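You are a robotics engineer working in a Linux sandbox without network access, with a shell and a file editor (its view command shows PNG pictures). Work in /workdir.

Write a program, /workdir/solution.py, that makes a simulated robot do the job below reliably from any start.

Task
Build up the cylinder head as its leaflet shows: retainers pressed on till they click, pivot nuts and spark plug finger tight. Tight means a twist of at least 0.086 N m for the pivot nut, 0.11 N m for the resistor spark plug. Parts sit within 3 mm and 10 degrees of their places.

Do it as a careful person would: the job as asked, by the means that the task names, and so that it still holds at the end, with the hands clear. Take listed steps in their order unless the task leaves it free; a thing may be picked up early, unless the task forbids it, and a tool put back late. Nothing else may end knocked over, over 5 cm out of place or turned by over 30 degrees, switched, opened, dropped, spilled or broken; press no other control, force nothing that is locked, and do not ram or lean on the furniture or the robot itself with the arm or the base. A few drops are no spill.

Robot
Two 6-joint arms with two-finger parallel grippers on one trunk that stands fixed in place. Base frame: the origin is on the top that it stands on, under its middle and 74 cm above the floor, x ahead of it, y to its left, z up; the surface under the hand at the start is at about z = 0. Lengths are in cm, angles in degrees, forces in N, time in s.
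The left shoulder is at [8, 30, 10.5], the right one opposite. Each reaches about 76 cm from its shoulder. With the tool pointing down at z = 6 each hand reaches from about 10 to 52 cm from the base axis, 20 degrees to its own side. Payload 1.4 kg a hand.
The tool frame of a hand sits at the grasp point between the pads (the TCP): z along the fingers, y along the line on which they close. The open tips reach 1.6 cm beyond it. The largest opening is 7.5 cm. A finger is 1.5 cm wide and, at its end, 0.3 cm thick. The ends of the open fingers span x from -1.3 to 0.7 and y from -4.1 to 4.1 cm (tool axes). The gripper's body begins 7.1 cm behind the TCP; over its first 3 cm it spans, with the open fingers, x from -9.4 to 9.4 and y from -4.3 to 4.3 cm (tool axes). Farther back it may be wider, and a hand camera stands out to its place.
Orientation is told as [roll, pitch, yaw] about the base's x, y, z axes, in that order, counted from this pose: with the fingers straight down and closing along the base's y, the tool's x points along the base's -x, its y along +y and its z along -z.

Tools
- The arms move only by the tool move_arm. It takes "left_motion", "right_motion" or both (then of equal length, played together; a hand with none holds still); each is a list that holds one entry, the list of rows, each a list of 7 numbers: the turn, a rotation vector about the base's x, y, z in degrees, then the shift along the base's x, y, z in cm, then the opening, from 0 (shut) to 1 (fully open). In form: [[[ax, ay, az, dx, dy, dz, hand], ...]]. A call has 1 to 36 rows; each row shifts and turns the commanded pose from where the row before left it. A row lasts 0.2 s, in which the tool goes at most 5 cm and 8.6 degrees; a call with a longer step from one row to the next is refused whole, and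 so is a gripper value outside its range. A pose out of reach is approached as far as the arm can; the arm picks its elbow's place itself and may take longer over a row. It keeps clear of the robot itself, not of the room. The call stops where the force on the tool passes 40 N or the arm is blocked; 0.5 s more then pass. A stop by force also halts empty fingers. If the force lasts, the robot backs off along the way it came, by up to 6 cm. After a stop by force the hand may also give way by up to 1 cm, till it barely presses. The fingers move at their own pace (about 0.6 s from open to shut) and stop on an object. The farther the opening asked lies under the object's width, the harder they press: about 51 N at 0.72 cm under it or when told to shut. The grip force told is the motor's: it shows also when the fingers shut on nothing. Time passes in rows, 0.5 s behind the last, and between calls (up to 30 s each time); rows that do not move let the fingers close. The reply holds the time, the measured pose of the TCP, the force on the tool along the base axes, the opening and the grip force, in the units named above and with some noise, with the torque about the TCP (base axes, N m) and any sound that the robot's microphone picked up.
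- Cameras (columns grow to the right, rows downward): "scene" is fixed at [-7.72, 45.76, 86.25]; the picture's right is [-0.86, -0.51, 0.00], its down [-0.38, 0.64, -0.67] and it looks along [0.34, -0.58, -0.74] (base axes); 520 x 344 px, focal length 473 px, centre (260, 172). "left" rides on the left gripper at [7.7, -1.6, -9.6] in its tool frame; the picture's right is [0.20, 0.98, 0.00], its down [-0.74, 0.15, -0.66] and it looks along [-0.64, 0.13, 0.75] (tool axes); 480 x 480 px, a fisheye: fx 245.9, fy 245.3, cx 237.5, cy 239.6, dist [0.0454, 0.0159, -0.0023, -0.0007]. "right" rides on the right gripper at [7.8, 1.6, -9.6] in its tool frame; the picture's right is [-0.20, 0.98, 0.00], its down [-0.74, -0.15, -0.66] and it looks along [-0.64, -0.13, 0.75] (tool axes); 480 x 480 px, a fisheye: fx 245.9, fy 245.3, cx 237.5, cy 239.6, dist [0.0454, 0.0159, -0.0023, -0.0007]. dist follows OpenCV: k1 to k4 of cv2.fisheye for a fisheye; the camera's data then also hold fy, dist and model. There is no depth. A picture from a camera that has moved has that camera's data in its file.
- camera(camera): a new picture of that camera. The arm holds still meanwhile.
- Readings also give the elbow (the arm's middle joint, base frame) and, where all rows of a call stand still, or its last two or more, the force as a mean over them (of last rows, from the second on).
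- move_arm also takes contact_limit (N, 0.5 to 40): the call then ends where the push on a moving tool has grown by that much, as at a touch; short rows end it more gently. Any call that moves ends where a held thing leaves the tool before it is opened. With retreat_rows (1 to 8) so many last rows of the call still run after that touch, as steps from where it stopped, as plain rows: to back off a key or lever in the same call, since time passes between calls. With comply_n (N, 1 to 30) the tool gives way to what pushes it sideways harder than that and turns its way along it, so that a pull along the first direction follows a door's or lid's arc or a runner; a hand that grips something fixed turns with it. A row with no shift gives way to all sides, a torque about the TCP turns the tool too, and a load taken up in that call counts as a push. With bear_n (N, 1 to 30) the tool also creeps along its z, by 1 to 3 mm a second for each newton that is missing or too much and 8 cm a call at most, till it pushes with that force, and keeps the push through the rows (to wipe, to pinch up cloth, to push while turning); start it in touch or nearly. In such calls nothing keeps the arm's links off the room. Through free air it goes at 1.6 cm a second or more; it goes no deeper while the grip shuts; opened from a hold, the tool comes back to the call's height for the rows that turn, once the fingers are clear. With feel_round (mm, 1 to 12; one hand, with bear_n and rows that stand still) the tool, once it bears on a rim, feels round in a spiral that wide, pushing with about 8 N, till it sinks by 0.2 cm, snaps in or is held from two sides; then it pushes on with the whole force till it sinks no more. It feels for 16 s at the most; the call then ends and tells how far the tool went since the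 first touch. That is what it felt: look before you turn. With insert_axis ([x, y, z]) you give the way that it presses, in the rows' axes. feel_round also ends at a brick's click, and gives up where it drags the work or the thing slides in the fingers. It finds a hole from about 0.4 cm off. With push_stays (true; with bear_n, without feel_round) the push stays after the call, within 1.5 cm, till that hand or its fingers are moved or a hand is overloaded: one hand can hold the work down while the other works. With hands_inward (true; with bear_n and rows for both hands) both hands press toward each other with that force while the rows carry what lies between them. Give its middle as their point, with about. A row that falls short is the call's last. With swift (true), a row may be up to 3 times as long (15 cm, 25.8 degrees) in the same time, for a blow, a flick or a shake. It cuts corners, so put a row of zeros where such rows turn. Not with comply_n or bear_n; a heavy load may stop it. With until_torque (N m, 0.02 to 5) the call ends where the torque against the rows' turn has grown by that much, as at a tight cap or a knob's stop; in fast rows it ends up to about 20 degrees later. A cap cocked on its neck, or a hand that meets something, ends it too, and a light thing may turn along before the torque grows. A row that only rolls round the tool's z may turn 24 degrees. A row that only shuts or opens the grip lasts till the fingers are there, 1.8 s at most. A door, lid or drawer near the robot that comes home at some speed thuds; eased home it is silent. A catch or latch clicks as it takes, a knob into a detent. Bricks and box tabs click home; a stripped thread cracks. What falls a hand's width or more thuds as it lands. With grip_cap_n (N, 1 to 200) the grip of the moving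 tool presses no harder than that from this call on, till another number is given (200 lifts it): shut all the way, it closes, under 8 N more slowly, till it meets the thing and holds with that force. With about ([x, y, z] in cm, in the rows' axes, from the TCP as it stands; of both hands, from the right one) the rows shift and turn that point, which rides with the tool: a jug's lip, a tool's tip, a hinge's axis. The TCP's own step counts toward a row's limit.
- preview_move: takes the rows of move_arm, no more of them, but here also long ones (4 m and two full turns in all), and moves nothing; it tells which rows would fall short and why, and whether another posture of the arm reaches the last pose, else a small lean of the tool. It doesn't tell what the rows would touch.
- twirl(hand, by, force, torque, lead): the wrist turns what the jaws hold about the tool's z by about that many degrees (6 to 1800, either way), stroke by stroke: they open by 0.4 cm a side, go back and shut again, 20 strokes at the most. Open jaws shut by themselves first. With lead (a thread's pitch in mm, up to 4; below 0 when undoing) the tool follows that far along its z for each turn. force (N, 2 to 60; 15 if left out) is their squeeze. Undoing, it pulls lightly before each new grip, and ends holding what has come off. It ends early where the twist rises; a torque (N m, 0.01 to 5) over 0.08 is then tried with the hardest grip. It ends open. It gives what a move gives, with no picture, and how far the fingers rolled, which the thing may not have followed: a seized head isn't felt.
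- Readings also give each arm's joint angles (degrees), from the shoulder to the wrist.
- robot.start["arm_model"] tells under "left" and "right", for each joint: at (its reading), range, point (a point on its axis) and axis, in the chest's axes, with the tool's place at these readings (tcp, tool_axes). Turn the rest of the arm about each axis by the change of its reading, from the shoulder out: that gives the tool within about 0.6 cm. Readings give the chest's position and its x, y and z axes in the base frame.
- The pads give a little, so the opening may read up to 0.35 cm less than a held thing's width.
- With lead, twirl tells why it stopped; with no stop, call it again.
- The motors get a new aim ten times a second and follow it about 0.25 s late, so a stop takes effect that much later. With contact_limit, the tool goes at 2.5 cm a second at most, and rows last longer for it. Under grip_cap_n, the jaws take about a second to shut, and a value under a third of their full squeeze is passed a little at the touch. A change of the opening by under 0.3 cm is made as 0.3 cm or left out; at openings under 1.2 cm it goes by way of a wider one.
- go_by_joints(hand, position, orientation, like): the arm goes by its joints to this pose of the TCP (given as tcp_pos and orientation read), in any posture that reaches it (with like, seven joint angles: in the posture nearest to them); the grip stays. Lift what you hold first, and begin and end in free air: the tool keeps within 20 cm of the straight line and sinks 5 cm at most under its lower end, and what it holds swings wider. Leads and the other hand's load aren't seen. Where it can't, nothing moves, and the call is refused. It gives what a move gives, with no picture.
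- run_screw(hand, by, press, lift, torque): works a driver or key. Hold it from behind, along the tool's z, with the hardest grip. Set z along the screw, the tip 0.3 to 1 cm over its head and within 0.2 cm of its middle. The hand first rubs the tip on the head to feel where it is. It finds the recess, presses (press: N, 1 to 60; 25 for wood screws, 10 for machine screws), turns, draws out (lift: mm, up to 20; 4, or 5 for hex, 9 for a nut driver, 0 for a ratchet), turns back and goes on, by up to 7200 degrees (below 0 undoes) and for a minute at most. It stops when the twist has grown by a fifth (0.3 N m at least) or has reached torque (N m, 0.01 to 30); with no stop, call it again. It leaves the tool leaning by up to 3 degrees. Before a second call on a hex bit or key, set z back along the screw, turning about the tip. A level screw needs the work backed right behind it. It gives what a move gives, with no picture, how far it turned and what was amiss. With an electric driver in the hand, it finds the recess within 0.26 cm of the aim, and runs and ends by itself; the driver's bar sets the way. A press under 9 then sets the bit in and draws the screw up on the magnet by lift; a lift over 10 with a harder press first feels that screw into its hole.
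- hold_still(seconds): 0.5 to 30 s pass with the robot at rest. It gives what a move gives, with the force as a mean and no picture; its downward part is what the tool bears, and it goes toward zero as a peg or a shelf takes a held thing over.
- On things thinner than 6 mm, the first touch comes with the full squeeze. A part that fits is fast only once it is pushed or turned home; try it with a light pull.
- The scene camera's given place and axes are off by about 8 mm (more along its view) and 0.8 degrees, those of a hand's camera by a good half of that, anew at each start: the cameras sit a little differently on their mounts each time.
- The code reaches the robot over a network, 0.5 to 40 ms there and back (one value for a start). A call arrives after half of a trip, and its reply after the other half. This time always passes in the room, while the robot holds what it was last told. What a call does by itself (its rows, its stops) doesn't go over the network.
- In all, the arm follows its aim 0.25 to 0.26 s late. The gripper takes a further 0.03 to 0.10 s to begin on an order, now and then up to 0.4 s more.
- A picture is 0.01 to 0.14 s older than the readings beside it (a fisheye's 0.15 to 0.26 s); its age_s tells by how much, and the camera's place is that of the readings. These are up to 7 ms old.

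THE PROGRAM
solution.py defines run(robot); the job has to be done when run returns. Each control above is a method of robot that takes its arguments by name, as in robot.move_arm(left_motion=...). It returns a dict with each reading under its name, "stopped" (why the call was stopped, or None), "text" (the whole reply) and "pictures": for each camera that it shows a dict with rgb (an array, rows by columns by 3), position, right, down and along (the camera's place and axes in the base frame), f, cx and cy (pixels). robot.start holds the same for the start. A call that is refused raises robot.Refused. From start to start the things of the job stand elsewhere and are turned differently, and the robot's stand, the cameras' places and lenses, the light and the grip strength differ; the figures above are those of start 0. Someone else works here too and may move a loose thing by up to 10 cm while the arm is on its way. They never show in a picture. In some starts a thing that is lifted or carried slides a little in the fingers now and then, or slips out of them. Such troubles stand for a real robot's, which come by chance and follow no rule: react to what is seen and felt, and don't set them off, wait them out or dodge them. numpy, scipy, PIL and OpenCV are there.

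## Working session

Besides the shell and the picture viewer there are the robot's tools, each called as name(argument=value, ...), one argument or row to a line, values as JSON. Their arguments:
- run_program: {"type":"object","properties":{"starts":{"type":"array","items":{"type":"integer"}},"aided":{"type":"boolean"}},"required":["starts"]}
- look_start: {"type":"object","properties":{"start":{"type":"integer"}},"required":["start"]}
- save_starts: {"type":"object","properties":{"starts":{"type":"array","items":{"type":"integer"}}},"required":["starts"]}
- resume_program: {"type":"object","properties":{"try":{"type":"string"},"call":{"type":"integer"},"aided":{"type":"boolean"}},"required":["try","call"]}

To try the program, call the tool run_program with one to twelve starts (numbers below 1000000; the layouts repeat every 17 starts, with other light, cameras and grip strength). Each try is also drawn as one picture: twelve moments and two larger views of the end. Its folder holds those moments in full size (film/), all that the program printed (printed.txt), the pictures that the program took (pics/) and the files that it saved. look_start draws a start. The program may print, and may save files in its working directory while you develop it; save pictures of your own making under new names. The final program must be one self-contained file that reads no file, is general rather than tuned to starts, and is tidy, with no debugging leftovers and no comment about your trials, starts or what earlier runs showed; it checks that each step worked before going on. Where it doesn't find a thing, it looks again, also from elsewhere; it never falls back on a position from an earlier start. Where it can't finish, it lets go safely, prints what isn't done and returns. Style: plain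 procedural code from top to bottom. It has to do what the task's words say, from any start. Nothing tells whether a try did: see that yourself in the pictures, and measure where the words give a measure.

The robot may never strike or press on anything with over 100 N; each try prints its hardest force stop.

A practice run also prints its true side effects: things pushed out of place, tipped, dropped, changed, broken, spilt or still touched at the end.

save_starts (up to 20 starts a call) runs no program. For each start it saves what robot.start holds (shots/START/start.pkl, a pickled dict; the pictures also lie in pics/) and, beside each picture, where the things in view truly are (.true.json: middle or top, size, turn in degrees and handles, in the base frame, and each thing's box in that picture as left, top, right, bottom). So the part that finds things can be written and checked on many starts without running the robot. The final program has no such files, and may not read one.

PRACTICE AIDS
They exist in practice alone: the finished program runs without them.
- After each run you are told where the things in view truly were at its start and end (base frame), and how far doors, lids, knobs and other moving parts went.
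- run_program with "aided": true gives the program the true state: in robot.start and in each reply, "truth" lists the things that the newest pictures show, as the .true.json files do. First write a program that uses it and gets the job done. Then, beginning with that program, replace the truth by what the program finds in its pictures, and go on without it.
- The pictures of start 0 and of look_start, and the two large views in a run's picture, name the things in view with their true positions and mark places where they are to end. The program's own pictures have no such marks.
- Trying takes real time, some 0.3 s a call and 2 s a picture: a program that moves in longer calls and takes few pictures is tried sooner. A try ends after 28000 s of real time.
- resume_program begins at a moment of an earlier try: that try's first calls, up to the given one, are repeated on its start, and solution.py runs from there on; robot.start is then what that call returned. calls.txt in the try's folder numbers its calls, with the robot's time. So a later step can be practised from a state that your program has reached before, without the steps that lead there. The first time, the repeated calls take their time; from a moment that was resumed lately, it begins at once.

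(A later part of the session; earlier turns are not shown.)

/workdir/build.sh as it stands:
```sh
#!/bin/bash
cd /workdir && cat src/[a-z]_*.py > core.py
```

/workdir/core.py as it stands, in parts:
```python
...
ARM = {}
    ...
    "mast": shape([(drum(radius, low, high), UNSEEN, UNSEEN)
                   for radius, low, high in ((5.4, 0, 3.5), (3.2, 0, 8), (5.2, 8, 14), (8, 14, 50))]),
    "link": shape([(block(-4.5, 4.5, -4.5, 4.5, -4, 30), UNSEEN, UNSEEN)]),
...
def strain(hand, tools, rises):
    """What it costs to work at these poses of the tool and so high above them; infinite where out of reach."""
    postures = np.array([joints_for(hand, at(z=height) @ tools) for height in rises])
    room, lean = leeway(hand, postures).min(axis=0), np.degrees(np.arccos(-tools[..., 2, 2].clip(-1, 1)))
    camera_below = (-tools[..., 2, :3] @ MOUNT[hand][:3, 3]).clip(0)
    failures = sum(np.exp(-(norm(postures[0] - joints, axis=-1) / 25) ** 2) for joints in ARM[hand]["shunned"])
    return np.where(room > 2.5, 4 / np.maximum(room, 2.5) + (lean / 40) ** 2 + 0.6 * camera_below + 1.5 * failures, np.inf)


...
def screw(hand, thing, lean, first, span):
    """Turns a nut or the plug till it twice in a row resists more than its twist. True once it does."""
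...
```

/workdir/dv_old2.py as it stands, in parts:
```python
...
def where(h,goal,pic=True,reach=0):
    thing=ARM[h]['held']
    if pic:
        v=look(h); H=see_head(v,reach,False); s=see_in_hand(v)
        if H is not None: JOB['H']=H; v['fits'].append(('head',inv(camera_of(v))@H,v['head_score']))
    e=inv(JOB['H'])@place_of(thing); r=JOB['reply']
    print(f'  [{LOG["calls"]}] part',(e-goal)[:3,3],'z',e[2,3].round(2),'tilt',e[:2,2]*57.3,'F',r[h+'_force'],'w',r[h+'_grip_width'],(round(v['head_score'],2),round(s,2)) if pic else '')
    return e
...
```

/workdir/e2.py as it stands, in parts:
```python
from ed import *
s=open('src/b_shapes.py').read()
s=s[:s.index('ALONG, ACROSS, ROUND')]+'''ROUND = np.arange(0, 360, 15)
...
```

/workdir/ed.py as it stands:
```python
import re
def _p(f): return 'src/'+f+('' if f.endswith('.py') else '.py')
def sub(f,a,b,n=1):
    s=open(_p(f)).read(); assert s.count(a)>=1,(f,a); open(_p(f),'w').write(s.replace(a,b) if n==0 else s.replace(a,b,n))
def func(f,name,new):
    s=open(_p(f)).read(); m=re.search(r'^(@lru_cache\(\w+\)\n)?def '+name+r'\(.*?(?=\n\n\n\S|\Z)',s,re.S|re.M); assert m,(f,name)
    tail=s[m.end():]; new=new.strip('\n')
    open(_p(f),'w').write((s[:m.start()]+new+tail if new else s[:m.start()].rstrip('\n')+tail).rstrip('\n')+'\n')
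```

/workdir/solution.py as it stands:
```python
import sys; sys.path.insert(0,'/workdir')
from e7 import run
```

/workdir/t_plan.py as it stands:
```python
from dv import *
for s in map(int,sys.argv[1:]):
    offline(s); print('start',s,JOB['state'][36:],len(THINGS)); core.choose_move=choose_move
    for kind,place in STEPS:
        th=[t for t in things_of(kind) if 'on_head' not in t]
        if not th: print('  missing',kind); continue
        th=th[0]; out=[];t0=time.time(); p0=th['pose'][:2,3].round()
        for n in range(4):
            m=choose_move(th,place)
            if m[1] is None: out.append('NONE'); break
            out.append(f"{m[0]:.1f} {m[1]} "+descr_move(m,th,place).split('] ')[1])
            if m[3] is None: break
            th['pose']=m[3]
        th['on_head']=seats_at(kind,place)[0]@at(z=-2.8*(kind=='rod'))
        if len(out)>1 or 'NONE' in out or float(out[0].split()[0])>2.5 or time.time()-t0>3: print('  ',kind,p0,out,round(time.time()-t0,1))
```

View /workdir/v/a.png

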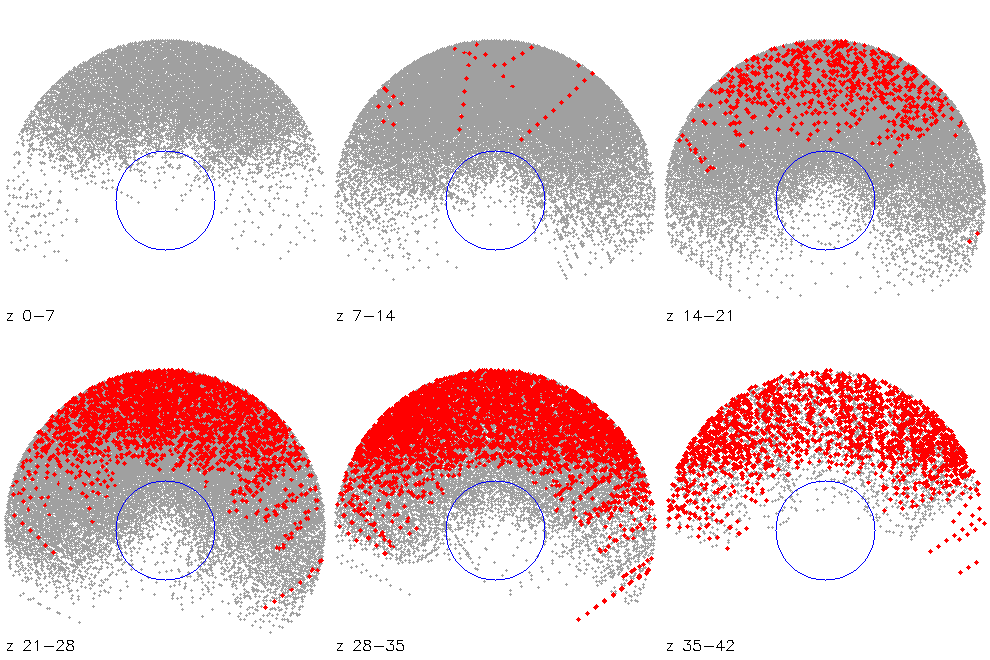

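View /workdir/start0/pics/000_scene.png

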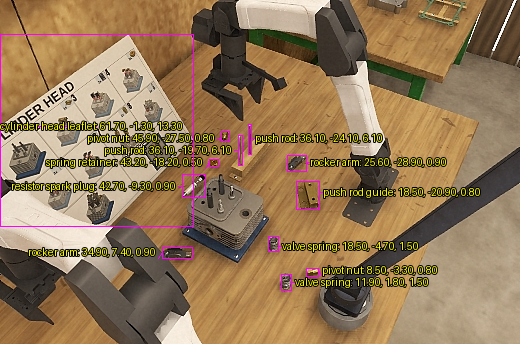

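```bash
cd /workdir && cat > p.py <<'E'
from ed import *
sub('b_shapes','(5.2, 8, 14), (8, 14, 50))]),','(5.2, 8, 50))]),')
sub('f_plan','''    failures = sum(''','''    near_mast = (14 - norm((tools @ inv(ARM[hand]["tip"]))[..., :2, 3], axis=-1)).clip(0, 5)
    failures = sum(''')
sub('f_plan','''    return np.where(room > 2.5, 4 / np.maximum(room, 2.5) + (lean / 40) ** 2 + 0.6 * camera_below + 1.5 * failures, np.inf)''',
'''    costs = 4 / np.maximum(room, 2.5) + (lean / 40) ** 2 + 0.6 * camera_below + 0.7 * near_mast + 1.5 * failures
    return np.where(room > 2.5, costs, np.inf)''')
E
python p.py; ./build.sh; export OMP_NUM_THREADS=1; (python t_plan.py 0 3 > p1.txt &  python t_plan.py 13 12 > p2.txt; wait); cat p1.txt p2.txt | grep -v choose_move | sed 's/ skew [0-9.]* w [0-9.]*//g' | cut -c1-150
```

```text
start 0 [32. -4.  0.] 18
   guide [ 19. -20.] ['15.0 right lean 0', '10.1 right lean 15'] 1.9
   spring [12.  2.] ['5.2 right lean 10'] 0.7
   spring [18. -5.] ['5.2 right lean 25'] 1.2
   retainer [ 43. -18.] ['5.0 right lean 10'] 1.9
   retainer [37. 14.] ['5.0 left lean 15'] 1.8
   rod [ 36. -20.] ['5.3 right lean 25'] 0.3
   rod [ 36. -24.] ['5.5 right lean 25'] 0.2
   rocker [35.  7.] ['9.3 left lean 0', '5.0 right lean 20'] 1.3
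   rocker [ 26. -29.] ['5.1 right lean 20'] 0.3
   nut [ 8. -4.] ['14.2 right lean 45', '6.9 right lean 40'] 1.4
   nut [ 46. -26.] ['8.2 right lean 25'] 0.3
   plug [43. -6.] ['10.1 right lean 25'] 0.6
start 3 [27. -9.  0.] 18
   guide [  5. -12.] ['15.7 left lean 10', '9.9 right lean 15'] 1.1
   spring [11. -1.] ['5.2 right lean 10'] 0.5
   spring [37. -9.] ['4.8 right lean 15'] 0.7
   retainer [15. -2.] ['5.1 right lean 5'] 1.7
   retainer [38. -4.] ['4.9 right lean 10'] 2.7
   rod [ 31. -25.] ['5.3 right lean 25'] 0.2
   rod [ 31. -29.] ['5.3 right lean 25'] 0.2
   rocker [ 12. -18.] ['13.8 right lean 15', '5.1 right lean 20'] 1.4
   rocker [19. 12.] ['9.2 left lean 0', '4.9 right lean 15'] 0.7
   nut [ 15. -28.] ['18.5 right lean 31', '6.8 right lean 45'] 2.5
   nut [ 27. -35.] ['7.4 right lean 35'] 0.4
   plug [ 37. -22.] ['7.5 right lean 35'] 0.4
start 13 [27.  6.  0.] 18
   guide [41. 24.] ['9.8 left lean 15'] 1.3
   spring [37.  4.] ['4.9 left lean 15'] 1.4
   spring [25. 21.] ['4.8 left lean 15'] 1.0
   retainer [30. 22.] ['4.8 left lean 10'] 2.5
   retainer [-1. 21.] ['7.0 left lean 35'] 3.2
   rod [ 31. -10.] ['5.4 left lean 25'] 0.3
   rod [ 31. -14.] ['5.5 left lean 30'] 0.2
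   rocker [ 15. -20.] ['11.6 left lean 35', '4.9 left lean 15'] 1.9
   rocker [ 22. -22.] ['5.4 right lean 25'] 0.3
   nut [11. 17.] ['14.7 left lean 25', '7.0 left lean 45'] 1.7
   nut [ 36. -14.] ['9.7 left lean 15'] 0.5
   plug [ 17. -19.] ['7.9 right lean 35'] 0.6
start 12 [ 37.   -14.05   0.  ] 18
   guide [19.  3.] ['14.1 left lean 5', '9.8 right lean 15'] 0.8
   spring [47.  7.] ['5.2 right lean 25'] 0.4
   spring [19. -9.] ['4.7 right lean 15'] 0.5
   retainer [ 23. -10.] ['5.0 right lean 20'] 1.9
   retainer [34.  8.] ['5.0 right lean 15'] 1.9
   rod [ 41. -30.] ['5.3 right lean 25'] 0.2
   rod [ 41. -34.] ['5.3 right lean 25'] 0.2
   rocker [ 33. -26.] ['4.7 right lean 15'] 0.2
   rocker [34. -1.] ['4.8 right lean 15'] 0.3
   nut [ 28. -50.] ['9.9 right lean 25'] 0.3
   nut [ 28. -43.] ['9.4 right lean 25'] 0.4
   plug [ 17. -38.] ['8.1 right lean 35'] 0.3
```

```bash
cd /workdir && echo "import sys; sys.path.insert(0,'/workdir')
from dv import run" > solution.py && python -m pyflakes core.py 2>/dev/null | head
```

```text
(no output)
```

run_program(
  starts=[27,30,36,37,39,40,41,42,43,44,45,46],
  aided=true,
)

```text
start 27: the program ran to its end; ended at 2037 s after 974 calls; force stops 0; side effects: none; picture: runs/034_start27/film.png
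truly, at the start (base frame, cm): push rod guide middle [36.4, 24.3, 0.8], turned -159.0 degrees; valve spring middle [44.8, 30.0, 1.5], turned 101.0 degrees; push rod middle [41.1, -9.7, 6.1], turned -90.0 degrees; rocker arm middle [47.6, 12.8, 0.9], turned -177.0 degrees; valve spring middle [23.7, 5.9, 1.5], turned 129.0 degrees; push rod middle [41.1, -14.1, 6.1], turned -90.0 degrees; rocker arm middle [17.1, -22.0, 0.9], turned -8.0 degrees; spring retainer middle [23.9, 36.3, 0.5], turned -45.0 degrees; pivot nut middle [22.6, 14.1, 0.8], turned -83.0 degrees; spring retainer middle [33.0, 15.6, 0.5], turned -106.0 degrees; pivot nut middle [26.5, -23.5, 0.8], turned -4.0 degrees; resistor spark plug middle [26.0, -0.9, 0.9], turned -139.0 degrees; cylinder head leaflet middle [65.7, 9.8, 13.3], turned -94.0 degrees
truly, at the end (base frame, cm): push rod guide middle [38.1, 6.0, 9.3], turned -91.0 degrees; valve spring middle [34.5, 3.9, 10.0], turned 88.0 degrees; rocker arm middle [36.9, 3.9, 13.0], turned -87.0 degrees; valve spring middle [34.5, 8.1, 10.0], turned 146.0 degrees; rocker arm middle [36.8, 8.1, 13.0], turned -90.0 degrees; spring retainer middle [34.5, 3.9, 11.6], turned -39.0 degrees; pivot nut middle [37.0, 3.9, 14.0], turned 69.0 degrees; spring retainer middle [34.5, 8.1, 11.6], turned -23.0 degrees; pivot nut middle [37.0, 8.1, 14.0], turned 73.0 degrees; resistor spark plug middle [29.8, 6.0, 11.0], turned -130.0 degrees
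END calls 974 pics 278 t 2037.3 cpu 124

start 30: the program ran to its end; ended at 2677 s after 1300 calls; force stops 1, the hardest at 40 N; side effects: none; picture: runs/034_start30/film.png
truly, at the start (base frame, cm): push rod guide middle [41.5, 24.4, 0.8], turned -68.0 degrees; valve spring middle [37.4, 4.0, 1.5], turned 132.0 degrees; push rod middle [31.1, -9.7, 6.1], turned -90.0 degrees; rocker arm middle [14.6, -19.8, 0.9], turned 25.0 degrees; valve spring middle [24.7, 21.4, 1.5], turned 19.0 degrees; push rod middle [31.1, -14.1, 6.1], turned -90.0 degrees; rocker arm middle [22.2, -22.4, 0.9], turned 26.0 degrees; spring retainer middle [30.4, 22.3, 0.5], turned -118.0 degrees; pivot nut middle [11.6, 16.4, 0.8], turned 71.0 degrees; pivot nut middle [35.8, -12.6, 0.8], turned -161.0 degrees; resistor spark plug middle [16.9, -15.6, 0.9], turned 175.0 degrees; cylinder head leaflet middle [51.1, -3.1, 13.3], turned -91.0 degrees
truly, at the end (base frame, cm): push rod guide middle [28.0, 6.0, 9.3], turned -89.0 degrees; valve spring middle [24.5, 8.1, 10.0], turned -164.0 degrees; rocker arm middle [26.9, 8.1, 13.0], turned -90.0 degrees; valve spring middle [24.5, 3.9, 10.0], turned -12.0 degrees; rocker arm middle [26.9, 4.0, 13.0], turned -86.0 degrees; spring retainer middle [24.5, 3.9, 11.6], turned 150.0 degrees; pivot nut middle [27.0, 8.1, 14.0], turned -22.0 degrees; spring retainer middle [24.5, 8.1, 11.6], turned 92.0 degrees; pivot nut middle [27.0, 3.9, 14.0], turned -157.0 degrees; resistor spark plug middle [19.8, 6.0, 11.0], turned 47.0 degrees
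END calls 1299 pics 392 t 2676.7 cpu 238

start 36: the program ran to its end; ended at 2198 s after 1022 calls; force stops 0; side effects: none; picture: runs/034_start36/film.png
truly, at the start (base frame, cm): push rod guide middle [19.4, 1.0, 0.8], turned -97.0 degrees; valve spring middle [41.3, 31.9, 1.5], turned -130.0 degrees; push rod middle [41.1, -9.7, 6.1], turned -90.0 degrees; rocker arm middle [54.4, -15.9, 0.9], turned -11.0 degrees; valve spring middle [47.4, 3.1, 1.5], turned -11.0 degrees; push rod middle [41.1, -14.1, 6.1], turned -90.0 degrees; rocker arm middle [22.3, 16.6, 0.9], turned -42.0 degrees; spring retainer middle [34.7, 20.8, 0.5], turned -170.0 degrees; pivot nut middle [36.6, -4.4, 0.8], turned 9.0 degrees; spring retainer middle [41.1, 18.3, 0.5], turned 123.0 degrees; pivot nut middle [49.6, -4.2, 0.8], turned 124.0 degrees; resistor spark plug middle [24.2, -3.5, 0.9], turned 33.0 degrees; cylinder head leaflet middle [65.4, 13.9, 13.3], turned -82.0 degrees
truly, at the end (base frame, cm): push rod guide middle [38.0, 6.0, 9.3], turned -90.0 degrees; valve spring middle [34.5, 3.9, 10.0], turned -131.0 degrees; rocker arm middle [36.9, 8.1, 13.0], turned -90.0 degrees; valve spring middle [34.5, 8.1, 10.0], turned 64.0 degrees; rocker arm middle [36.9, 3.9, 13.0], turned -93.0 degrees; spring retainer middle [34.5, 3.9, 11.6], turned -172.0 degrees; pivot nut middle [37.0, 3.9, 14.0], turned 77.0 degrees; spring retainer middle [34.5, 8.1, 11.6], turned 122.0 degrees; pivot nut middle [37.0, 8.1, 14.0], turned 112.0 degrees; resistor spark plug middle [29.8, 6.0, 11.0], turned 75.0 degrees
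END calls 1022 pics 318 t 2197.9 cpu 172

start 37: the program ran to its end; ended at 58 s after 29 calls; force stops 0; side effects: none; picture: runs/034_start37/film.png
truly, at the start (base frame, cm): push rod guide middle [4.9, -10.8, 0.8], turned -6.0 degrees; valve spring middle [10.8, -1.4, 1.5], turned 171.0 degrees; push rod middle [31.1, -24.7, 6.1], turned -90.0 degrees; rocker arm middle [12.4, -17.7, 0.9], turned -19.0 degrees; valve spring middle [37.0, -9.1, 1.5], turned 74.0 degrees; push rod middle [31.1, -29.1, 6.1], turned -90.0 degrees; rocker arm middle [18.5, 12.5, 0.9], turned -148.0 degrees; spring retainer middle [15.0, -1.7, 0.5], turned -69.0 degrees; pivot nut middle [16.0, -27.2, 0.8], turned 143.0 degrees; spring retainer middle [37.9, -4.3, 0.5], turned -82.0 degrees; pivot nut middle [26.0, -36.3, 0.8], turned -28.0 degrees; resistor spark plug middle [36.1, -25.3, 0.9], turned -7.0 degrees; cylinder head leaflet middle [54.2, -12.2, 13.3], turned -97.0 degrees
truly, at the end (base frame, cm): push rod guide middle [4.9, -10.8, 0.8], turned -6.0 degrees; valve spring middle [10.8, -1.4, 1.5], turned 171.0 degrees; push rod middle [31.1, -24.7, 6.1], turned -90.0 degrees; rocker arm middle [12.4, -17.7, 0.9], turned -19.0 degrees; valve spring middle [37.0, -9.1, 1.5], turned 74.0 degrees; push rod middle [31.1, -29.1, 6.1], turned -90.0 degrees; rocker arm middle [18.5, 12.5, 0.9], turned -148.0 degrees; spring retainer middle [15.0, -1.7, 0.5], turned -69.0 degrees; pivot nut middle [16.0, -27.2, 0.8], turned 143.0 degrees; spring retainer middle [37.9, -4.3, 0.5], turned -82.0 degrees; pivot nut middle [26.0, -36.3, 0.8], turned -28.0 degrees; resistor spark plug middle [36.1, -25.3, 0.9], turned -7.0 degrees; cylinder head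 leaflet middle [54.2, -12.2, 13.3], turned -97.0 degrees
END calls 29 pics 13 t 58.2 cpu 9

start 39: the program ran to its end; ended at 2127 s after 1068 calls; force stops 0; side effects: none; picture: runs/034_start39/film.png
truly, at the start (base frame, cm): push rod guide middle [24.6, 13.5, 0.8], turned 97.0 degrees; valve spring middle [39.0, 12.8, 1.5], turned -55.0 degrees; push rod middle [41.1, -19.7, 6.1], turned -90.0 degrees; rocker arm middle [17.5, -7.3, 0.9], turned -49.0 degrees; valve spring middle [37.2, 20.4, 1.5], turned -139.0 degrees; push rod middle [41.1, -24.1, 6.1], turned -90.0 degrees; rocker arm middle [32.2, -32.3, 0.9], turned 48.0 degrees; spring retainer middle [43.6, 8.5, 0.5], turned 4.0 degrees; pivot nut middle [20.0, -15.5, 0.8], turned -48.0 degrees; spring retainer middle [34.0, 7.5, 0.5], turned -36.0 degrees; pivot nut middle [30.8, -25.6, 0.8], turned -64.0 degrees; resistor spark plug middle [26.6, -15.9, 0.9], turned -28.0 degrees; cylinder head leaflet middle [60.4, -11.3, 13.3], turned -88.0 degrees
truly, at the end (base frame, cm): push rod guide middle [38.0, -4.0, 9.3], turned -90.0 degrees; valve spring middle [34.5, -6.1, 10.0], turned -33.0 degrees; push rod middle [39.0, -1.9, 6.7], turned -134.0 degrees; rocker arm middle [36.8, -6.1, 12.9], turned -93.0 degrees; valve spring middle [34.5, -1.9, 10.0], turned -140.0 degrees; rocker arm middle [36.9, -1.9, 13.0], turned -88.0 degrees; spring retainer middle [34.5, -1.9, 11.6], turned 17.0 degrees; pivot nut middle [37.0, -1.9, 14.0], turned 73.0 degrees; spring retainer middle [34.5, -6.1, 11.6], turned -32.0 degrees; pivot nut middle [37.0, -6.1, 13.9], turned 46.0 degrees; resistor spark plug middle [29.8, -4.0, 11.0], turned 79.0 degrees
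END calls 1068 pics 294 t 2126.8 cpu 130

start 40: the program ran to its end; ended at 1772 s after 894 calls; force stops 0; side effects: none; picture: runs/034_start40/film.png
truly, at the start (base frame, cm): push rod guide middle [42.0, 20.2, 0.8], turned -83.0 degrees; valve spring middle [14.2, 9.7, 1.5], turned -136.0 degrees; push rod middle [41.1, -9.7, 6.1], turned -90.0 degrees; rocker arm middle [24.7, -1.6, 0.9], turned -145.0 degrees; valve spring middle [36.4, 22.0, 1.5], turned -64.0 degrees; push rod middle [41.1, -14.1, 6.1], turned -90.0 degrees; rocker arm middle [26.6, -24.7, 0.9], turned -93.0 degrees; spring retainer middle [23.7, 8.0, 0.5], turned 114.0 degrees; pivot nut middle [33.2, -12.9, 0.8], turned -126.0 degrees; spring retainer middle [46.9, 4.8, 0.5], turned 124.0 degrees; pivot nut middle [25.3, -36.3, 0.8], turned 99.0 degrees; resistor spark plug middle [31.6, -21.2, 0.9], turned -116.0 degrees; cylinder head leaflet middle [65.2, 4.4, 13.3], turned -85.0 degrees
truly, at the end (base frame, cm): push rod guide middle [38.0, 6.0, 9.3], turned -90.0 degrees; valve spring middle [34.5, 8.1, 10.0], turned -31.0 degrees; rocker arm middle [36.9, 3.9, 13.0], turned -90.0 degrees; valve spring middle [34.5, 3.9, 10.0], turned -48.0 degrees; rocker arm middle [36.8, 8.1, 13.0], turned -89.0 degrees; spring retainer middle [34.5, 3.9, 11.6], turned 113.0 degrees; pivot nut middle [37.0, 3.9, 13.9], turned -24.0 degrees; spring retainer middle [34.5, 8.1, 11.6], turned -172.0 degrees; pivot nut middle [37.0, 8.1, 14.0], turned 132.0 degrees; resistor spark plug middle [29.8, 6.0, 11.0], turned 110.0 degrees
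END calls 894 pics 266 t 1772.1 cpu 109

start 41: the program ran to its end; ended at 2213 s after 1035 calls; force stops 0; side effects: none; picture: runs/034_start41/film.png
truly, at the start (base frame, cm): push rod guide middle [47.7, 14.3, 0.8], turned -99.0 degrees; valve spring middle [38.3, 41.2, 1.5], turned -158.0 degrees; push rod middle [41.1, 0.3, 6.1], turned -90.0 degrees; rocker arm middle [13.1, -18.8, 0.9], turned 112.0 degrees; valve spring middle [19.7, 15.6, 1.5], turned -162.0 degrees; push rod middle [41.1, -4.1, 6.1], turned -90.0 degrees; rocker arm middle [16.2, 2.5, 0.9], turned 36.0 degrees; spring retainer middle [23.4, 8.9, 0.5], turned -45.0 degrees; pivot nut middle [22.4, -10.6, 0.8], turned 147.0 degrees; spring retainer middle [42.2, 27.8, 0.5], turned -21.0 degrees; pivot nut middle [25.4, 1.4, 0.8], turned 164.0 degrees; resistor spark plug middle [46.3, 1.1, 0.9], turned -116.0 degrees; cylinder head leaflet middle [65.2, 14.1, 13.3], turned -100.0 degrees
truly, at the end (base frame, cm): push rod guide middle [38.0, 16.0, 9.3], turned -90.0 degrees; valve spring middle [34.5, 13.8, 10.0], turned -170.0 degrees; rocker arm middle [36.9, 13.9, 13.0], turned -92.0 degrees; valve spring middle [34.5, 18.1, 10.0], turned -68.0 degrees; rocker arm middle [36.9, 18.1, 13.0], turned -93.0 degrees; spring retainer middle [34.5, 13.9, 11.6], turned -14.0 degrees; pivot nut middle [37.0, 13.9, 13.9], turned 109.0 degrees; spring retainer middle [34.5, 18.1, 11.6], turned -36.0 degrees; pivot nut middle [37.0, 18.1, 13.9], turned -14.0 degrees; resistor spark plug middle [29.8, 16.0, 11.0], turned 124.0 degrees
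END calls 1035 pics 306 t 2212.6 cpu 157

start 42: the program ran to its end; ended at 2294 s after 1142 calls; force stops 0; side effects: none; picture: runs/034_start42/film.png
truly, at the start (base frame, cm): push rod guide middle [41.2, 9.5, 0.8], turned 171.0 degrees; valve spring middle [46.8, 18.7, 1.5], turned -127.0 degrees; push rod middle [41.1, -19.7, 6.1], turned -90.0 degrees; rocker arm middle [23.3, 6.8, 0.9], turned -97.0 degrees; valve spring middle [45.0, -12.8, 1.5], turned 14.0 degrees; push rod middle [41.1, -24.1, 6.1], turned -90.0 degrees; rocker arm middle [47.3, -4.0, 0.9], turned -53.0 degrees; spring retainer middle [37.1, 19.2, 0.5], turned 98.0 degrees; pivot nut middle [33.7, -15.5, 0.8], turned 24.0 degrees; spring retainer middle [29.7, 12.7, 0.5], turned -24.0 degrees; pivot nut middle [20.0, -15.6, 0.8], turned -122.0 degrees; resistor spark plug middle [37.0, 7.4, 0.9], turned -98.0 degrees; cylinder head leaflet middle [64.4, -8.2, 13.3], turned -85.0 degrees
truly, at the end (base frame, cm): push rod guide middle [38.1, -4.0, 9.3], turned -90.0 degrees; valve spring middle [34.5, -1.9, 10.0], turned -126.0 degrees; push rod middle [39.0, -2.0, 6.7], turned -75.0 degrees; rocker arm middle [36.9, -6.1, 13.0], turned -89.0 degrees; valve spring middle [34.5, -6.1, 10.0], turned -133.0 degrees; rocker arm middle [36.9, -1.9, 13.0], turned -90.0 degrees; spring retainer middle [34.5, -1.9, 11.6], turned 98.0 degrees; pivot nut middle [37.0, -6.1, 14.0], turned -166.0 degrees; spring retainer middle [34.5, -6.1, 11.6], turned -69.0 degrees; pivot nut middle [37.0, -1.9, 14.0], turned 76.0 degrees; resistor spark plug middle [29.8, -4.0, 11.0], turned -164.0 degrees
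END calls 1142 pics 351 t 2293.9 cpu 159

start 43: the program ran to its end; ended at 1853 s after 911 calls; force stops 0; side effects: none; picture: runs/034_start43/film.png
truly, at the start (base frame, cm): push rod guide middle [10.5, -3.5, 0.8], turned -152.0 degrees; valve spring middle [45.0, -13.5, 1.5], turned -8.0 degrees; push rod middle [41.1, -19.7, 6.1], turned -90.0 degrees; rocker arm middle [21.1, -14.5, 0.9], turned -145.0 degrees; valve spring middle [44.8, 21.8, 1.5], turned 49.0 degrees; push rod middle [41.1, -24.1, 6.1], turned -90.0 degrees; rocker arm middle [28.4, -28.2, 0.9], turned -73.0 degrees; spring retainer middle [40.7, 9.6, 0.5], turned 180.0 degrees; pivot nut middle [28.0, -18.4, 0.8], turned 124.0 degrees; spring retainer middle [34.2, 19.8, 0.5], turned 100.0 degrees; pivot nut middle [19.5, -32.7, 0.8], turned -36.0 degrees; resistor spark plug middle [18.9, -5.5, 0.9], turned 4.0 degrees; cylinder head leaflet middle [63.8, -9.0, 13.3], turned -94.0 degrees
truly, at the end (base frame, cm): push rod guide middle [38.1, -4.0, 9.3], turned -90.0 degrees; valve spring middle [34.5, -6.1, 10.0], turned -10.0 degrees; push rod middle [39.0, -2.0, 6.7], turned -75.0 degrees; rocker arm middle [36.9, -6.1, 13.0], turned -87.0 degrees; valve spring middle [34.5, -1.9, 10.0], turned 50.0 degrees; push rod middle [39.0, -6.1, 6.7], turned -76.0 degrees; rocker arm middle [36.9, -1.9, 13.0], turned -90.0 degrees; pivot nut middle [37.0, -6.1, 14.0], turned 98.0 degrees; spring retainer middle [34.5, -1.9, 11.6], turned 84.0 degrees; pivot nut middle [37.0, -1.9, 14.0], turned 77.0 degrees; resistor spark plug middle [29.8, -4.0, 11.0], turned 80.0 degrees
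END calls 911 pics 267 t 1853.0 cpu 119

start 44: the program ran to its end; ended at 2319 s after 1148 calls; force stops 0; side effects: none; picture: runs/034_start44/film.png
truly, at the start (base frame, cm): push rod guide middle [36.4, 24.3, 0.8], turned -159.0 degrees; valve spring middle [44.8, 30.0, 1.5], turned 101.0 degrees; push rod middle [41.1, -9.7, 6.1], turned -90.0 degrees; rocker arm middle [47.6, 12.8, 0.9], turned -177.0 degrees; valve spring middle [23.7, 5.9, 1.5], turned 129.0 degrees; push rod middle [41.1, -14.1, 6.1], turned -90.0 degrees; rocker arm middle [17.1, -22.0, 0.9], turned -8.0 degrees; spring retainer middle [23.9, 36.3, 0.5], turned -45.0 degrees; pivot nut middle [22.6, 14.1, 0.8], turned -83.0 degrees; spring retainer middle [33.0, 15.6, 0.5], turned -106.0 degrees; pivot nut middle [26.5, -23.5, 0.8], turned -4.0 degrees; resistor spark plug middle [26.0, -0.9, 0.9], turned -139.0 degrees; cylinder head leaflet middle [65.7, 9.8, 13.3], turned -94.0 degrees
truly, at the end (base frame, cm): push rod guide middle [38.0, 6.0, 9.3], turned -90.0 degrees; valve spring middle [34.5, 3.9, 10.0], turned 103.0 degrees; rocker arm middle [36.9, 3.9, 13.0], turned -90.0 degrees; valve spring middle [34.5, 8.1, 10.0], turned 127.0 degrees; rocker arm middle [36.9, 8.1, 13.0], turned -89.0 degrees; spring retainer middle [34.5, 3.9, 11.6], turned -51.0 degrees; pivot nut middle [37.0, 3.9, 14.0], turned 70.0 degrees; spring retainer middle [34.5, 8.1, 11.6], turned -43.0 degrees; pivot nut middle [37.0, 8.1, 14.0], turned 76.0 degrees; resistor spark plug middle [29.8, 6.0, 11.0], turned -132.0 degrees
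END calls 1148 pics 368 t 2319.5 cpu 166

start 45: the program ran to its end; ended at 2143 s after 1081 calls; force stops 0; side effects: none; picture: runs/034_start45/film.png
truly, at the start (base frame, cm): push rod guide middle [17.4, -5.2, 0.8], turned 149.0 degrees; valve spring middle [19.8, 15.7, 1.5], turned -3.0 degrees; push rod middle [36.1, -14.7, 6.1], turned -90.0 degrees; rocker arm middle [53.0, -17.0, 0.9], turned 6.0 degrees; valve spring middle [16.3, 3.6, 1.5], turned 146.0 degrees; push rod middle [36.1, -19.1, 6.1], turned -90.0 degrees; rocker arm middle [21.5, 10.1, 0.9], turned -77.0 degrees; spring retainer middle [5.1, 12.9, 0.5], turned 121.0 degrees; pivot nut middle [32.3, -15.7, 0.8], turned -168.0 degrees; spring retainer middle [38.3, 16.9, 0.5], turned 128.0 degrees; pivot nut middle [28.2, -8.6, 0.8], turned 21.0 degrees; resistor spark plug middle [40.5, 7.9, 0.9], turned 37.0 degrees; cylinder head leaflet middle [56.9, 14.0, 13.3], turned -88.0 degrees
truly, at the end (base frame, cm): push rod guide middle [33.1, 1.0, 9.3], turned -90.0 degrees; valve spring middle [29.5, 3.1, 10.0], turned 88.0 degrees; rocker arm middle [31.9, -1.1, 12.9], turned -90.0 degrees; valve spring middle [29.5, -1.1, 10.0], turned 74.0 degrees; rocker arm middle [31.9, 3.1, 13.0], turned -90.0 degrees; spring retainer middle [29.5, 3.1, 11.6], turned -143.0 degrees; pivot nut middle [32.0, 3.1, 14.0], turned 108.0 degrees; spring retainer middle [29.5, -1.1, 11.6], turned 143.0 degrees; pivot nut middle [32.0, -1.1, 13.9], turned 58.0 degrees; resistor spark plug middle [24.8, 1.0, 11.0], turned 49.0 degrees
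END calls 1081 pics 341 t 2143.3 cpu 149

start 46: the program ran to its end; ended at 2789 s after 1209 calls; force stops 0; side effects: none; picture: runs/034_start46/film.png
truly, at the start (base frame, cm): push rod guide middle [19.3, 2.0, 0.8], turned -176.0 degrees; valve spring middle [46.6, 7.3, 1.5], turned 154.0 degrees; push rod middle [41.1, -29.7, 6.1], turned -90.0 degrees; rocker arm middle [33.1, -25.9, 0.9], turned -126.0 degrees; valve spring middle [19.0, -9.4, 1.5], turned 117.0 degrees; push rod middle [41.1, -34.2, 6.1], turned -89.0 degrees; rocker arm middle [33.6, -0.9, 0.9], turned -82.0 degrees; spring retainer middle [23.3, -9.5, 0.5], turned 94.0 degrees; pivot nut middle [29.1, -49.6, 0.8], turned 100.0 degrees; spring retainer middle [34.4, 8.4, 0.5], turned -4.0 degrees; pivot nut middle [28.6, -42.4, 0.8], turned 114.0 degrees; resistor spark plug middle [20.2, -39.4, 0.9], turned 68.0 degrees; cylinder head leaflet middle [59.6, -25.5, 13.3], turned -81.0 degrees
truly, at the end (base frame, cm): push rod guide middle [38.1, -14.1, 9.3], turned -90.0 degrees; valve spring middle [34.5, -11.9, 10.0], turned 44.0 degrees; rocker arm middle [36.8, -16.1, 13.0], turned -92.0 degrees; valve spring middle [34.5, -16.1, 10.0], turned 55.0 degrees; push rod middle [39.1, -12.0, 6.7], turned -58.0 degrees; rocker arm middle [36.9, -11.9, 13.0], turned -90.0 degrees; spring retainer middle [34.5, -11.9, 11.6], turned 109.0 degrees; pivot nut middle [37.0, -11.9, 14.0], turned 179.0 degrees; spring retainer middle [34.5, -16.1, 11.6], turned -50.0 degrees; pivot nut middle [37.0, -16.1, 14.0], turned 131.0 degrees; resistor spark plug middle [29.8, -14.0, 11.0], turned 75.0 degrees
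END calls 1209 pics 386 t 2789.2 cpu 271
```

```bash
cd /workdir; cp -r src src_034; tail -20 runs/034_start37/log.txt | cut -c1-200; cat > t_odd.sh <<'E'
#!/bin/bash
for f in runs/$1/log.txt; do echo "# $f"; awk '/^===/{s=$3" "$4} /-> False|out of reach|REFUSED|thud|left the tool|passed its|blocked|Error|survey \(/{ if ($0 !~ /see_head|travel .* 7.50|screw.*stopped/) print s" "$0}' $f | sed -E 's/ +/ /g; s/hand out of reach, approached as far as the arm can: row [0-9]+ //; s/; the commanded pose is now the measured one//' | cut -c1-${2:-120}; done
E
chmod +x t_odd.sh; ./t_odd.sh '034_*'
```

```text
    views = find_head()
  File "/workdir/dv.py", line 59, in g
    try: r=f(*a,**k)
           ~^^^^^^^^
  File "/workdir/core.py", line 1210, in find_head
    head, leaflet = look_out(hand)
                    ~~~~~~~~^^^^^^
  File "/workdir/dv.py", line 59, in g
    try: r=f(*a,**k)
           ~^^^^^^^^
  File "/workdir/core.py", line 1167, in look_out
    if head is None and (head := spot_head(view, 0.85) or spot_head(view, 0.65) or spot_head(view, 0.5)):
                                                          ~~~~~~~~~^^^^^^^^^^^^
  File "/workdir/core.py", line 1008, in spot_head
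    scores = cv2.remap(blueness, pixels.astype(np.float32), None, cv2.INTER_LINEAR).sum(axis=1)
             ~~~~~~~~~^^^^^^^^^^^^^^^^^^^^^^^^^^^^^^^^^^^^^^^^^^^^^^^^^^^^^^^^^^^^^
cv2.error: OpenCV(4.12.0) /io/opencv/modules/imgproc/src/imgwarp.cpp:1703: error: (-215:Assertion failed) !_map1.empty() in function 'remap'


END calls 29 pics 13 t 58.2 cpu 9
# runs/034_start27/log.txt
6 rod [386] pick left rod {} -> False F [-1.8, 2.6, -2.4] w 1.78 T[41.2, -13.8, 6.1] y-91.0 t3 z[0.4, 11.9] 
# runs/034_start30/log.txt
1 spring [195] pass_gates left [-2.5 -2.1 8.45] True -> False (5s)
3 retainer [304] see_on_table left retainer 25 -> False 0.25 [28.16 23.73 0.45] T[36.7, 26.7, 0.5] y-134.0 t0 z[0.0, 0.9
3 retainer [305] pick left retainer {} -> False F [-0.2, 0.0, 0.3] w 3.27 T[36.7, 26.7, 0.5] y-134.0 t0 z[0.0, 0.9] 
3 retainer [307] survey (retainer) [28.16 23.73 0.45] -> None 
3 retainer [339] pass_gates left [-2.5 -2.1 11.2] True -> False 
4 retainer [399] pick left retainer {} -> False F [-0.3, -0.1, -0.8] w 3.45 T[-0.8, 21.1, 0.5] y14.0 t0 z[0.0, 0.9] 
7 rocker [556] ! move_arm pick/rise ['stopped in row 5 (right hand): the held thing left the tool']
7 rocker [559] survey (rocker) [ 21.98 -21.87 5.61] -> None 
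8 rocker [616] pick left rocker {} -> False F [-0.4, 3.2, -0.8] w 7.17 T[12.4, -20.3, 0.9] y105.0 t0 z[0.0, 1.7] 
8 rocker [618] see_on_table left rocker 25 -> False 0.39 [ 14.53 -19.28 1.07] T[12.4, -20.3, 0.9] y105.0 t0 z[0.0, 1.7] 
8 rocker [619] pick left rocker {} -> False F [0.3, 0.6, 0.1] w 7.17 T[12.4, -20.3, 0.9] y105.0 t0 z[0.0, 1.7] 
8 rocker [631] survey (rocker) [ 14.53 -19.28 1.07] -> None 
8 rocker [634] ! move_arm pick/travel ["left (row 11: the arm would meet the robot's body; short by 1.2 cm and 2.0 degre
8 rocker [635] travel left [ 12.31 -20.12 5.28] 3.14 -> False NO WAY 
8 rocker [635] pick left rocker {} -> False F [1.4, -2.0, 1.0] w 3.27 T[12.4, -20.3, 0.9] y105.0 t0 z[0.0, 1.7] 
8 rocker [636] ! move_arm pick/travel ["left (row 1: the arm would meet the robot's body; short by 0.8 cm and 1.0 degree
8 rocker [637] travel left [ 12.31 -20.12 5.28] 3.14 -> False NO WAY 
8 rocker [637] pick left rocker {} -> False F [-0.3, -0.3, -0.5] w 3.27 T[12.4, -20.3, 0.9] y105.0 t0 z[0.0, 1.7] 
8 rocker [642] ! move_arm pick/reach_for/feel_table ["left (row 5: the arm would meet the robot's body; short by 0.3 cm 
8 rocker [650] ! move_arm pick ['stopped in row 1 (left hand): the force on the tool passed its limit at 40 N (the readi
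8 rocker [652] pick left rocker {} -> False F [0.4, 0.7, -0.6] w 2.94 T[12.2, -20.6, 0.9] y122.0 t0 z[0.0, 1.7] 
8 rocker [656] pick left rocker {} -> False F [0.2, 1.6, -0.8] w 3.24 T[12.2, -20.6, 0.9] y122.0 t0 z[0.0, 1.7] 
8 rocker [658] ! move_arm pick/travel ["left (row 21: the arm would meet the robot's body; short by 0.3 cm and 2.0 degre
8 rocker [659] travel left [ 11.83 -20.21 5.85] 3.14 -> False NO WAY 
8 rocker [659] pick left rocker {} -> False F [-1.1, 1.8, -0.4] w 3.24 T[12.2, -20.6, 0.9] y122.0 t0 z[0.0, 1.7] 
8 rocker [662] ! move_arm pick/reach_for ["left (row 2: the arm would meet the robot's body; short by 1.0 cm and 1.0 deg
8 rocker [662] REFUSED go_by_joints it found no way there; nothing moved
8 rocker [665] ! move_arm pick/reach_for/settle ["left (row 7: the arm would meet the robot's body; short by 0.5 cm and 
8 rocker [667] ! move_arm pick/reach_for/feel_table ["left (row 4: the arm would meet the robot's body; short by 0.4 cm 
8 rocker [668] feel_table left rocker -> False 3.55 
8 rocker [669] pick left rocker {} -> False F [-0.3, 0.1, -1.3] w 3.24 T[12.2, -20.6, 0.9] y122.0 t0 z[0.0, 1.7] 
10 nut [862] feel_table left nut -> False 1.09 
10 nut [863] pick left nut {} -> False F [-0.2, -0.1, -1.4] w 2.94 T[11.6, 16.4, 0.8] y71.0 t90 z[0.0, 1.5] 
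10 nut [872] feel_table right nut -> False 0.99 
10 nut [873] pick right nut {} -> False F [-0.2, -0.4, 0.1] w 2.91 T[11.6, 16.4, 0.8] y71.0 t90 z[0.0, 1.5] 
10 nut [896] pick left nut {} -> False F [0.7, 0.5, -1.6] w 2.91 T[45.4, 39.9, 0.8] y-154.0 t90 z[0.0, 1.5] 
10 nut [898] see_on_table left nut 25 -> False 0.50 [43.46 40.71 0.75] T[45.4, 39.9, 0.8] y-154.0 t90 z[0.0, 1.5] 
10 nut [899] pick left nut {} -> False F [0.6, 0.6, 0.3] w 2.91 T[45.4, 39.9, 0.8] y-154.0 t90 z[0.0, 1.5] 
10 nut [902] survey (nut) [43.46 40.71 0.75] -> None 
11 plug [1056] feel_table right plug -> False 1.86 
11 plug [1057] pick right plug {} -> False F [0.0, 1.2, -0.9] w 3.33 T[16.9, -15.4, 0.9] y175.0 t91 z[-0.1, 2.0] 
11 plug [1064] feel_table right plug -> False 2.08 
11 plug [1065] pick right plug {} -> False F [-1.5, 0.1, -2.0] w 3.33 T[16.9, -15.4, 0.9] y175.0 t91 z[-0.1, 2.0] 
11 plug [1066] ! move_arm pick/park/travel ['the right forearm leant on something, up to 38 N', 'hardest press of base, 
11 plug [1066] travel right [ 21.42 -48.4 24. ] -> False NO WAY 
11 plug [1091] ! move_arm insert/align/settle ["left (row 1: the arm would meet the robot's body; short by 0.5 cm and 1.
11 plug [1095] ! move_arm insert/align/settle ["left (row 1: the arm would meet the robot's body; short by 0.9 cm and 2.
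11 plug [1099] ! move_arm insert/align/settle ["left (row 1: the arm would meet the robot's body; short by 0.9 cm and 3.
11 plug [1103] ! move_arm insert/align/settle ["left (row 1: the arm would meet the robot's body; short by 0.9 cm and 3.
11 plug [1107] ! move_arm insert/align/settle ["left (row 1: the arm would meet the robot's body; short by 0.9 cm and 3.
11 plug [1111] ! move_arm insert/align/settle ["left (row 1: the arm would meet the robot's body; short by 0.8 cm and 3.
11 plug [1113] ! move_arm insert/pass_gates ["left (row 4: the arm would meet the robot's body; short by 0.3 cm and 0.0 
11 plug [1114] pass_gates left [-7.2 0. 7.8] True -> False 
11 plug [1118] ! move_arm insert/align/settle ["left (row 1: the arm would meet the robot's body; short by 0.5 cm and 2.
11 plug [1122] ! move_arm insert/align/settle ["left (row 1: the arm would meet the robot's body; short by 0.9 cm and 2.
11 plug [1126] ! move_arm insert/align/settle ["left (row 1: the arm would meet the robot's body; short by 0.8 cm and 3.
11 plug [1130] ! move_arm insert/align/settle ["left (row 1: the arm would meet the robot's body; short by 0.7 cm and 3.
11 plug [1134] ! move_arm insert/align/settle ["left (row 1: the arm would meet the robot's body; short by 0.3 cm and 3.
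11 plug [1138] ! move_arm insert/align/settle ["left (row 1: the arm would meet the robot's body; short by 0.3 cm and 3.
11 plug [1140] ! move_arm insert/pass_gates ["left (row 3: the arm would meet the robot's body; short by 0.4 cm and 0.0 
11 plug [1141] pass_gates left [-7.2 0. 7.8] True -> False 
11 plug [1145] ! move_arm insert/align/settle ["left (row 1: the arm would meet the robot's body; short by 0.6 cm and 3.
11 plug [1149] ! move_arm insert/align/settle ["left (row 1: the arm would meet the robot's body; short by 0.5 cm and 3.
11 plug [1153] ! move_arm insert/align/settle ["left (row 1: the arm would meet the robot's body; short by 0.4 cm and 4.
11 plug [1157] ! move_arm insert/align/settle ["left (row 1: the arm would meet the robot's body; short by 0.4 cm and 4.
11 plug [1161] ! move_arm insert/align/settle ["left (row 1: the arm would meet the robot's body; short by 0.4 cm and 4.
11 plug [1165] ! move_arm insert/align/settle ["left (row 1: the arm would meet the robot's body; short by 0.4 cm and 5.
11 plug [1167] ! move_arm insert/pass_gates ["left (row 3: the arm would meet the robot's body; short by 0.3 cm and 0.0 
11 plug [1168] pass_gates left [-7.2 0. 7.8] True -> False 
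11 plug [1169] insert left [-7.2 0. 7.8] -> False (11s)
11 plug [1171] ! move_arm insert/travel ["left (row 1: the arm would meet the robot's body; short by 0.6 cm and 2.0 degr
11 plug [1172] travel left [17.34 6.86 12.95] -> False NO WAY 
11 plug [1172] insert left [-7.2 0. 7.8] -> False 
# runs/034_start36/log.txt
8 rocker [516] see_on_table right rocker 25 -> False 0.12 [ 53.21 -16.92 0.84] T[46.8, -19.6, 0.9] y-17.0 t0 z[0.0, 1.7]
8 rocker [517] pick right rocker {} -> False F [-3.3, 0.2, -0.4] w 3.06 T[46.8, -19.6, 0.9] y-17.0 t0 z[0.0, 1.7] 
8 rocker [521] survey (rocker) [ 53.21 -16.92 0.84] -> None 
8 rocker [555] pass_gates right [ 0. 2.1 12.1] True -> False 
8 rocker [575] pass_gates right [ 0. 2.1 12.1] True -> False 
8 rocker [596] pass_gates right [ 0. 2.1 12.1] True -> False 
8 rocker [597] insert right [ 0. 2.1 12.1] -> False (10s)
9 nut [725] ! move_arm tighten/screw ["left (row 1: the arm can't take that pose from this posture; short by 0.0 cm and 
# runs/034_start37/log.txt
# runs/034_start39/log.txt
1 spring [129] see_on_table right spring 25 -> False 0.10 [39.6 12.33 1.5 ] T[40.4, 19.2, 1.5] y-54.0 t0 z[0.0, 3.0] 
1 spring [130] pick right spring {} -> False F [-0.5, -0.7, 0.0] w 3.29 T[40.4, 19.2, 1.5] y-54.0 t0 z[0.0, 3.0] 
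1 spring [137] survey (spring) [39.6 12.33 1.5 ] -> None 
4 retainer [391] ! move_arm press ['stopped in row 4 (left hand): the arm was blocked (hand on something outside)']
6 rod [492] ! move_arm pick/rise ['stopped in row 6 (right hand): the held thing left the tool']
6 rod [495] survey (rod) [ 40.77 -20.58 15.31] -> None 
# runs/034_start40/log.txt
8 rocker [454] pick left rocker {} -> False F [0.5, -0.5, -0.5] w 3.1 T[17.0, -15.8, 0.9] y-117.0 t0 z[0.0, 1.7] 
8 rocker [456] see_on_table left rocker 25 -> False 0.05 [19.63 -9.94 0.95] T[17.0, -15.8, 0.9] y-117.0 t0 z[0.0, 1.7] 
8 rocker [457] pick left rocker {} -> False F [-0.4, 2.1, -1.4] w 3.1 T[17.0, -15.8, 0.9] y-117.0 t0 z[0.0, 1.7] 
8 rocker [459] survey (rocker) [19.63 -9.94 0.95] -> None 
# runs/034_start41/log.txt
11 plug [924] ! move_arm insert/travel ['stopped in row 4 (left hand): the held thing left the tool']
11 plug [924] travel left [28.98 16.16 13.1 ] -> False NO WAY 
11 plug [924] insert left [-7.2 0. 7.8] -> False 
11 plug [929] survey (plug) [18.23 -2.82 8.54] -> None 
# runs/034_start42/log.txt
0 guide [111] pass_gates left [0. 0. 8.45] True -> False (3s)
0 guide [137] pass_gates left [0. 0. 8.45] True -> False (3s)
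0 guide [157] pass_gates left [0. 0. 8.45] True -> False (3s)
0 guide [158] insert left [0. 0. 8.45] -> False (14s)
1 spring [241] pass_gates right [-2.5 -2.1 8.45] True -> False (5s)
8 rocker [628] pass_gates right [ 0. 2.1 12.1] True -> False 
8 rocker [651] pass_gates right [ 0. 2.1 12.1] True -> False 
9 nut [701] ! move_arm insert/travel ['stopped in row 8 (left hand): the held thing left the tool']
9 nut [701] travel left [36.44 -6.67 18.12] -> False NO WAY 
9 nut [701] insert left [ 0. -2.1 13.5] -> False 
9 nut [705] survey (nut) [ 28.62 -10.88 14.7 ] -> None 
# runs/034_start43/log.txt
1 spring [144] pass_gates right [-2.5 -2.1 8.45] True -> False 
# runs/034_start44/log.txt
0 guide [89] pass_gates left [0. 0. 8.45] True -> False (2s)
1 spring [158] pass_gates left [-2.5 -2.1 8.45] True -> False (5s)
1 spring [192] pass_gates left [-2.5 -2.1 8.45] True -> False (5s)
2 spring [240] feel_table left spring -> False 1.01 
2 spring [241] pick left spring {} -> False F [-0.6, 0.1, -0.8] w 3.29 T[23.7, 5.9, 1.5] y129.0 t0 z[0.0, 3.0] (2s)
3 retainer [337] pass_gates left [-2.5 -2.1 11.2] True -> False 
3 retainer [338] insert left [-2.5 -2.1 11.2] -> False (4s)
3 retainer [394] pass_gates left [-2.5 -2.1 11.2] True -> False 
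3 retainer [406] pass_gates left [-2.5 -2.1 11.2] True -> False 
3 retainer [427] pass_gates left [-2.5 -2.1 11.2] True -> False 
3 retainer [428] insert left [-2.5 -2.1 11.2] -> False (7s)
3 retainer [453] pass_gates left [-2.5 -2.1 11.2] True -> False 
8 rocker [685] see_on_table right rocker 25 -> False 0.10 [ 16.3 -22.26 0.85] T[19.3, -28.2, 0.9] y-6.0 t0 z[0.0, 1.7] 
8 rocker [686] pick right rocker {} -> False F [1.0, 0.4, -0.6] w 3.29 T[19.3, -28.2, 0.9] y-6.0 t0 z[0.0, 1.7] 
8 rocker [690] survey (rocker) [ 16.3 -22.26 0.85] -> None 
# runs/034_start45/log.txt
0 guide [101] pass_gates left [0. 0. 8.45] True -> False (3s)
0 guide [132] pass_gates left [0. 0. 8.45] True -> False (3s)
0 guide [156] pass_gates left [0. 0. 8.45] True -> False (3s)
0 guide [157] insert left [0. 0. 8.45] -> False (16s)
4 retainer [325] see_on_table left retainer 25 -> False 0.03 [ 4.05 12.85 0.45] T[-1.7, 16.4, 0.5] y130.0 t0 z[0.0, 0.9]
4 retainer [326] pick left retainer {} -> False F [0.1, -0.6, -0.3] w 3.44 T[-1.7, 16.4, 0.5] y130.0 t0 z[0.0, 0.9] 
4 retainer [332] survey (retainer) [ 4.05 12.85 0.45] -> None 
4 retainer [349] travel left [28.28 3.34 15.66] -> False NO WAY 
4 retainer [349] insert left [-2.5 2.1 11.2] -> False 
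8 rocker [592] pass_gates left [ 0. 2.1 12.1] True -> False 
11 plug [993] pass_gates left [-7.2 0. 7.8] True -> False 
# runs/034_start46/log.txt
2 spring [190] feel_table right spring -> False 2.30 
2 spring [191] pick right spring {} -> False F [-3.4, -2.4, -0.8] w 3.34 T[46.8, 9.5, 1.1] y167.0 t90 z[-0.2, 2.3] (2s)
2 spring [195] see_on_table right spring 8 -> False 0.36 [47.16 8.74 1.5 ] T[46.8, 9.5, 1.1] y167.0 t90 z[-0.2, 2.3] 
2 spring [196] pick right spring {} -> False F [-1.6, -1.2, -0.9] w 3.34 T[46.8, 9.5, 1.1] y167.0 t90 z[-0.2, 2.3] (2s)
2 spring [231] travel left [21.44 48.38 24. ] -> False NO WAY (2s)
2 spring [319] survey (spring) [47.16 8.74 1.5 ] -> None 
2 spring [388] survey (spring) [ 37.37 -14.5 0. ] -> None 
2 spring [390] see_on_table left spring 25 -> False 0.29 [47.62 9.87 1.5 ] T[46.8, 9.5, 1.1] y167.0 t90 z[-0.2, 2.3] 
2 spring [391] pick left spring {} -> False F [0.6, 0.5, 0.6] w 3.3 T[46.8, 9.5, 1.1] y167.0 t90 z[-0.2, 2.3] 
2 spring [465] survey (spring) [47.62 9.87 1.5 ] -> None 
4 retainer [608] pass_gates right [-2.5 2.1 11.2] True -> False 
```

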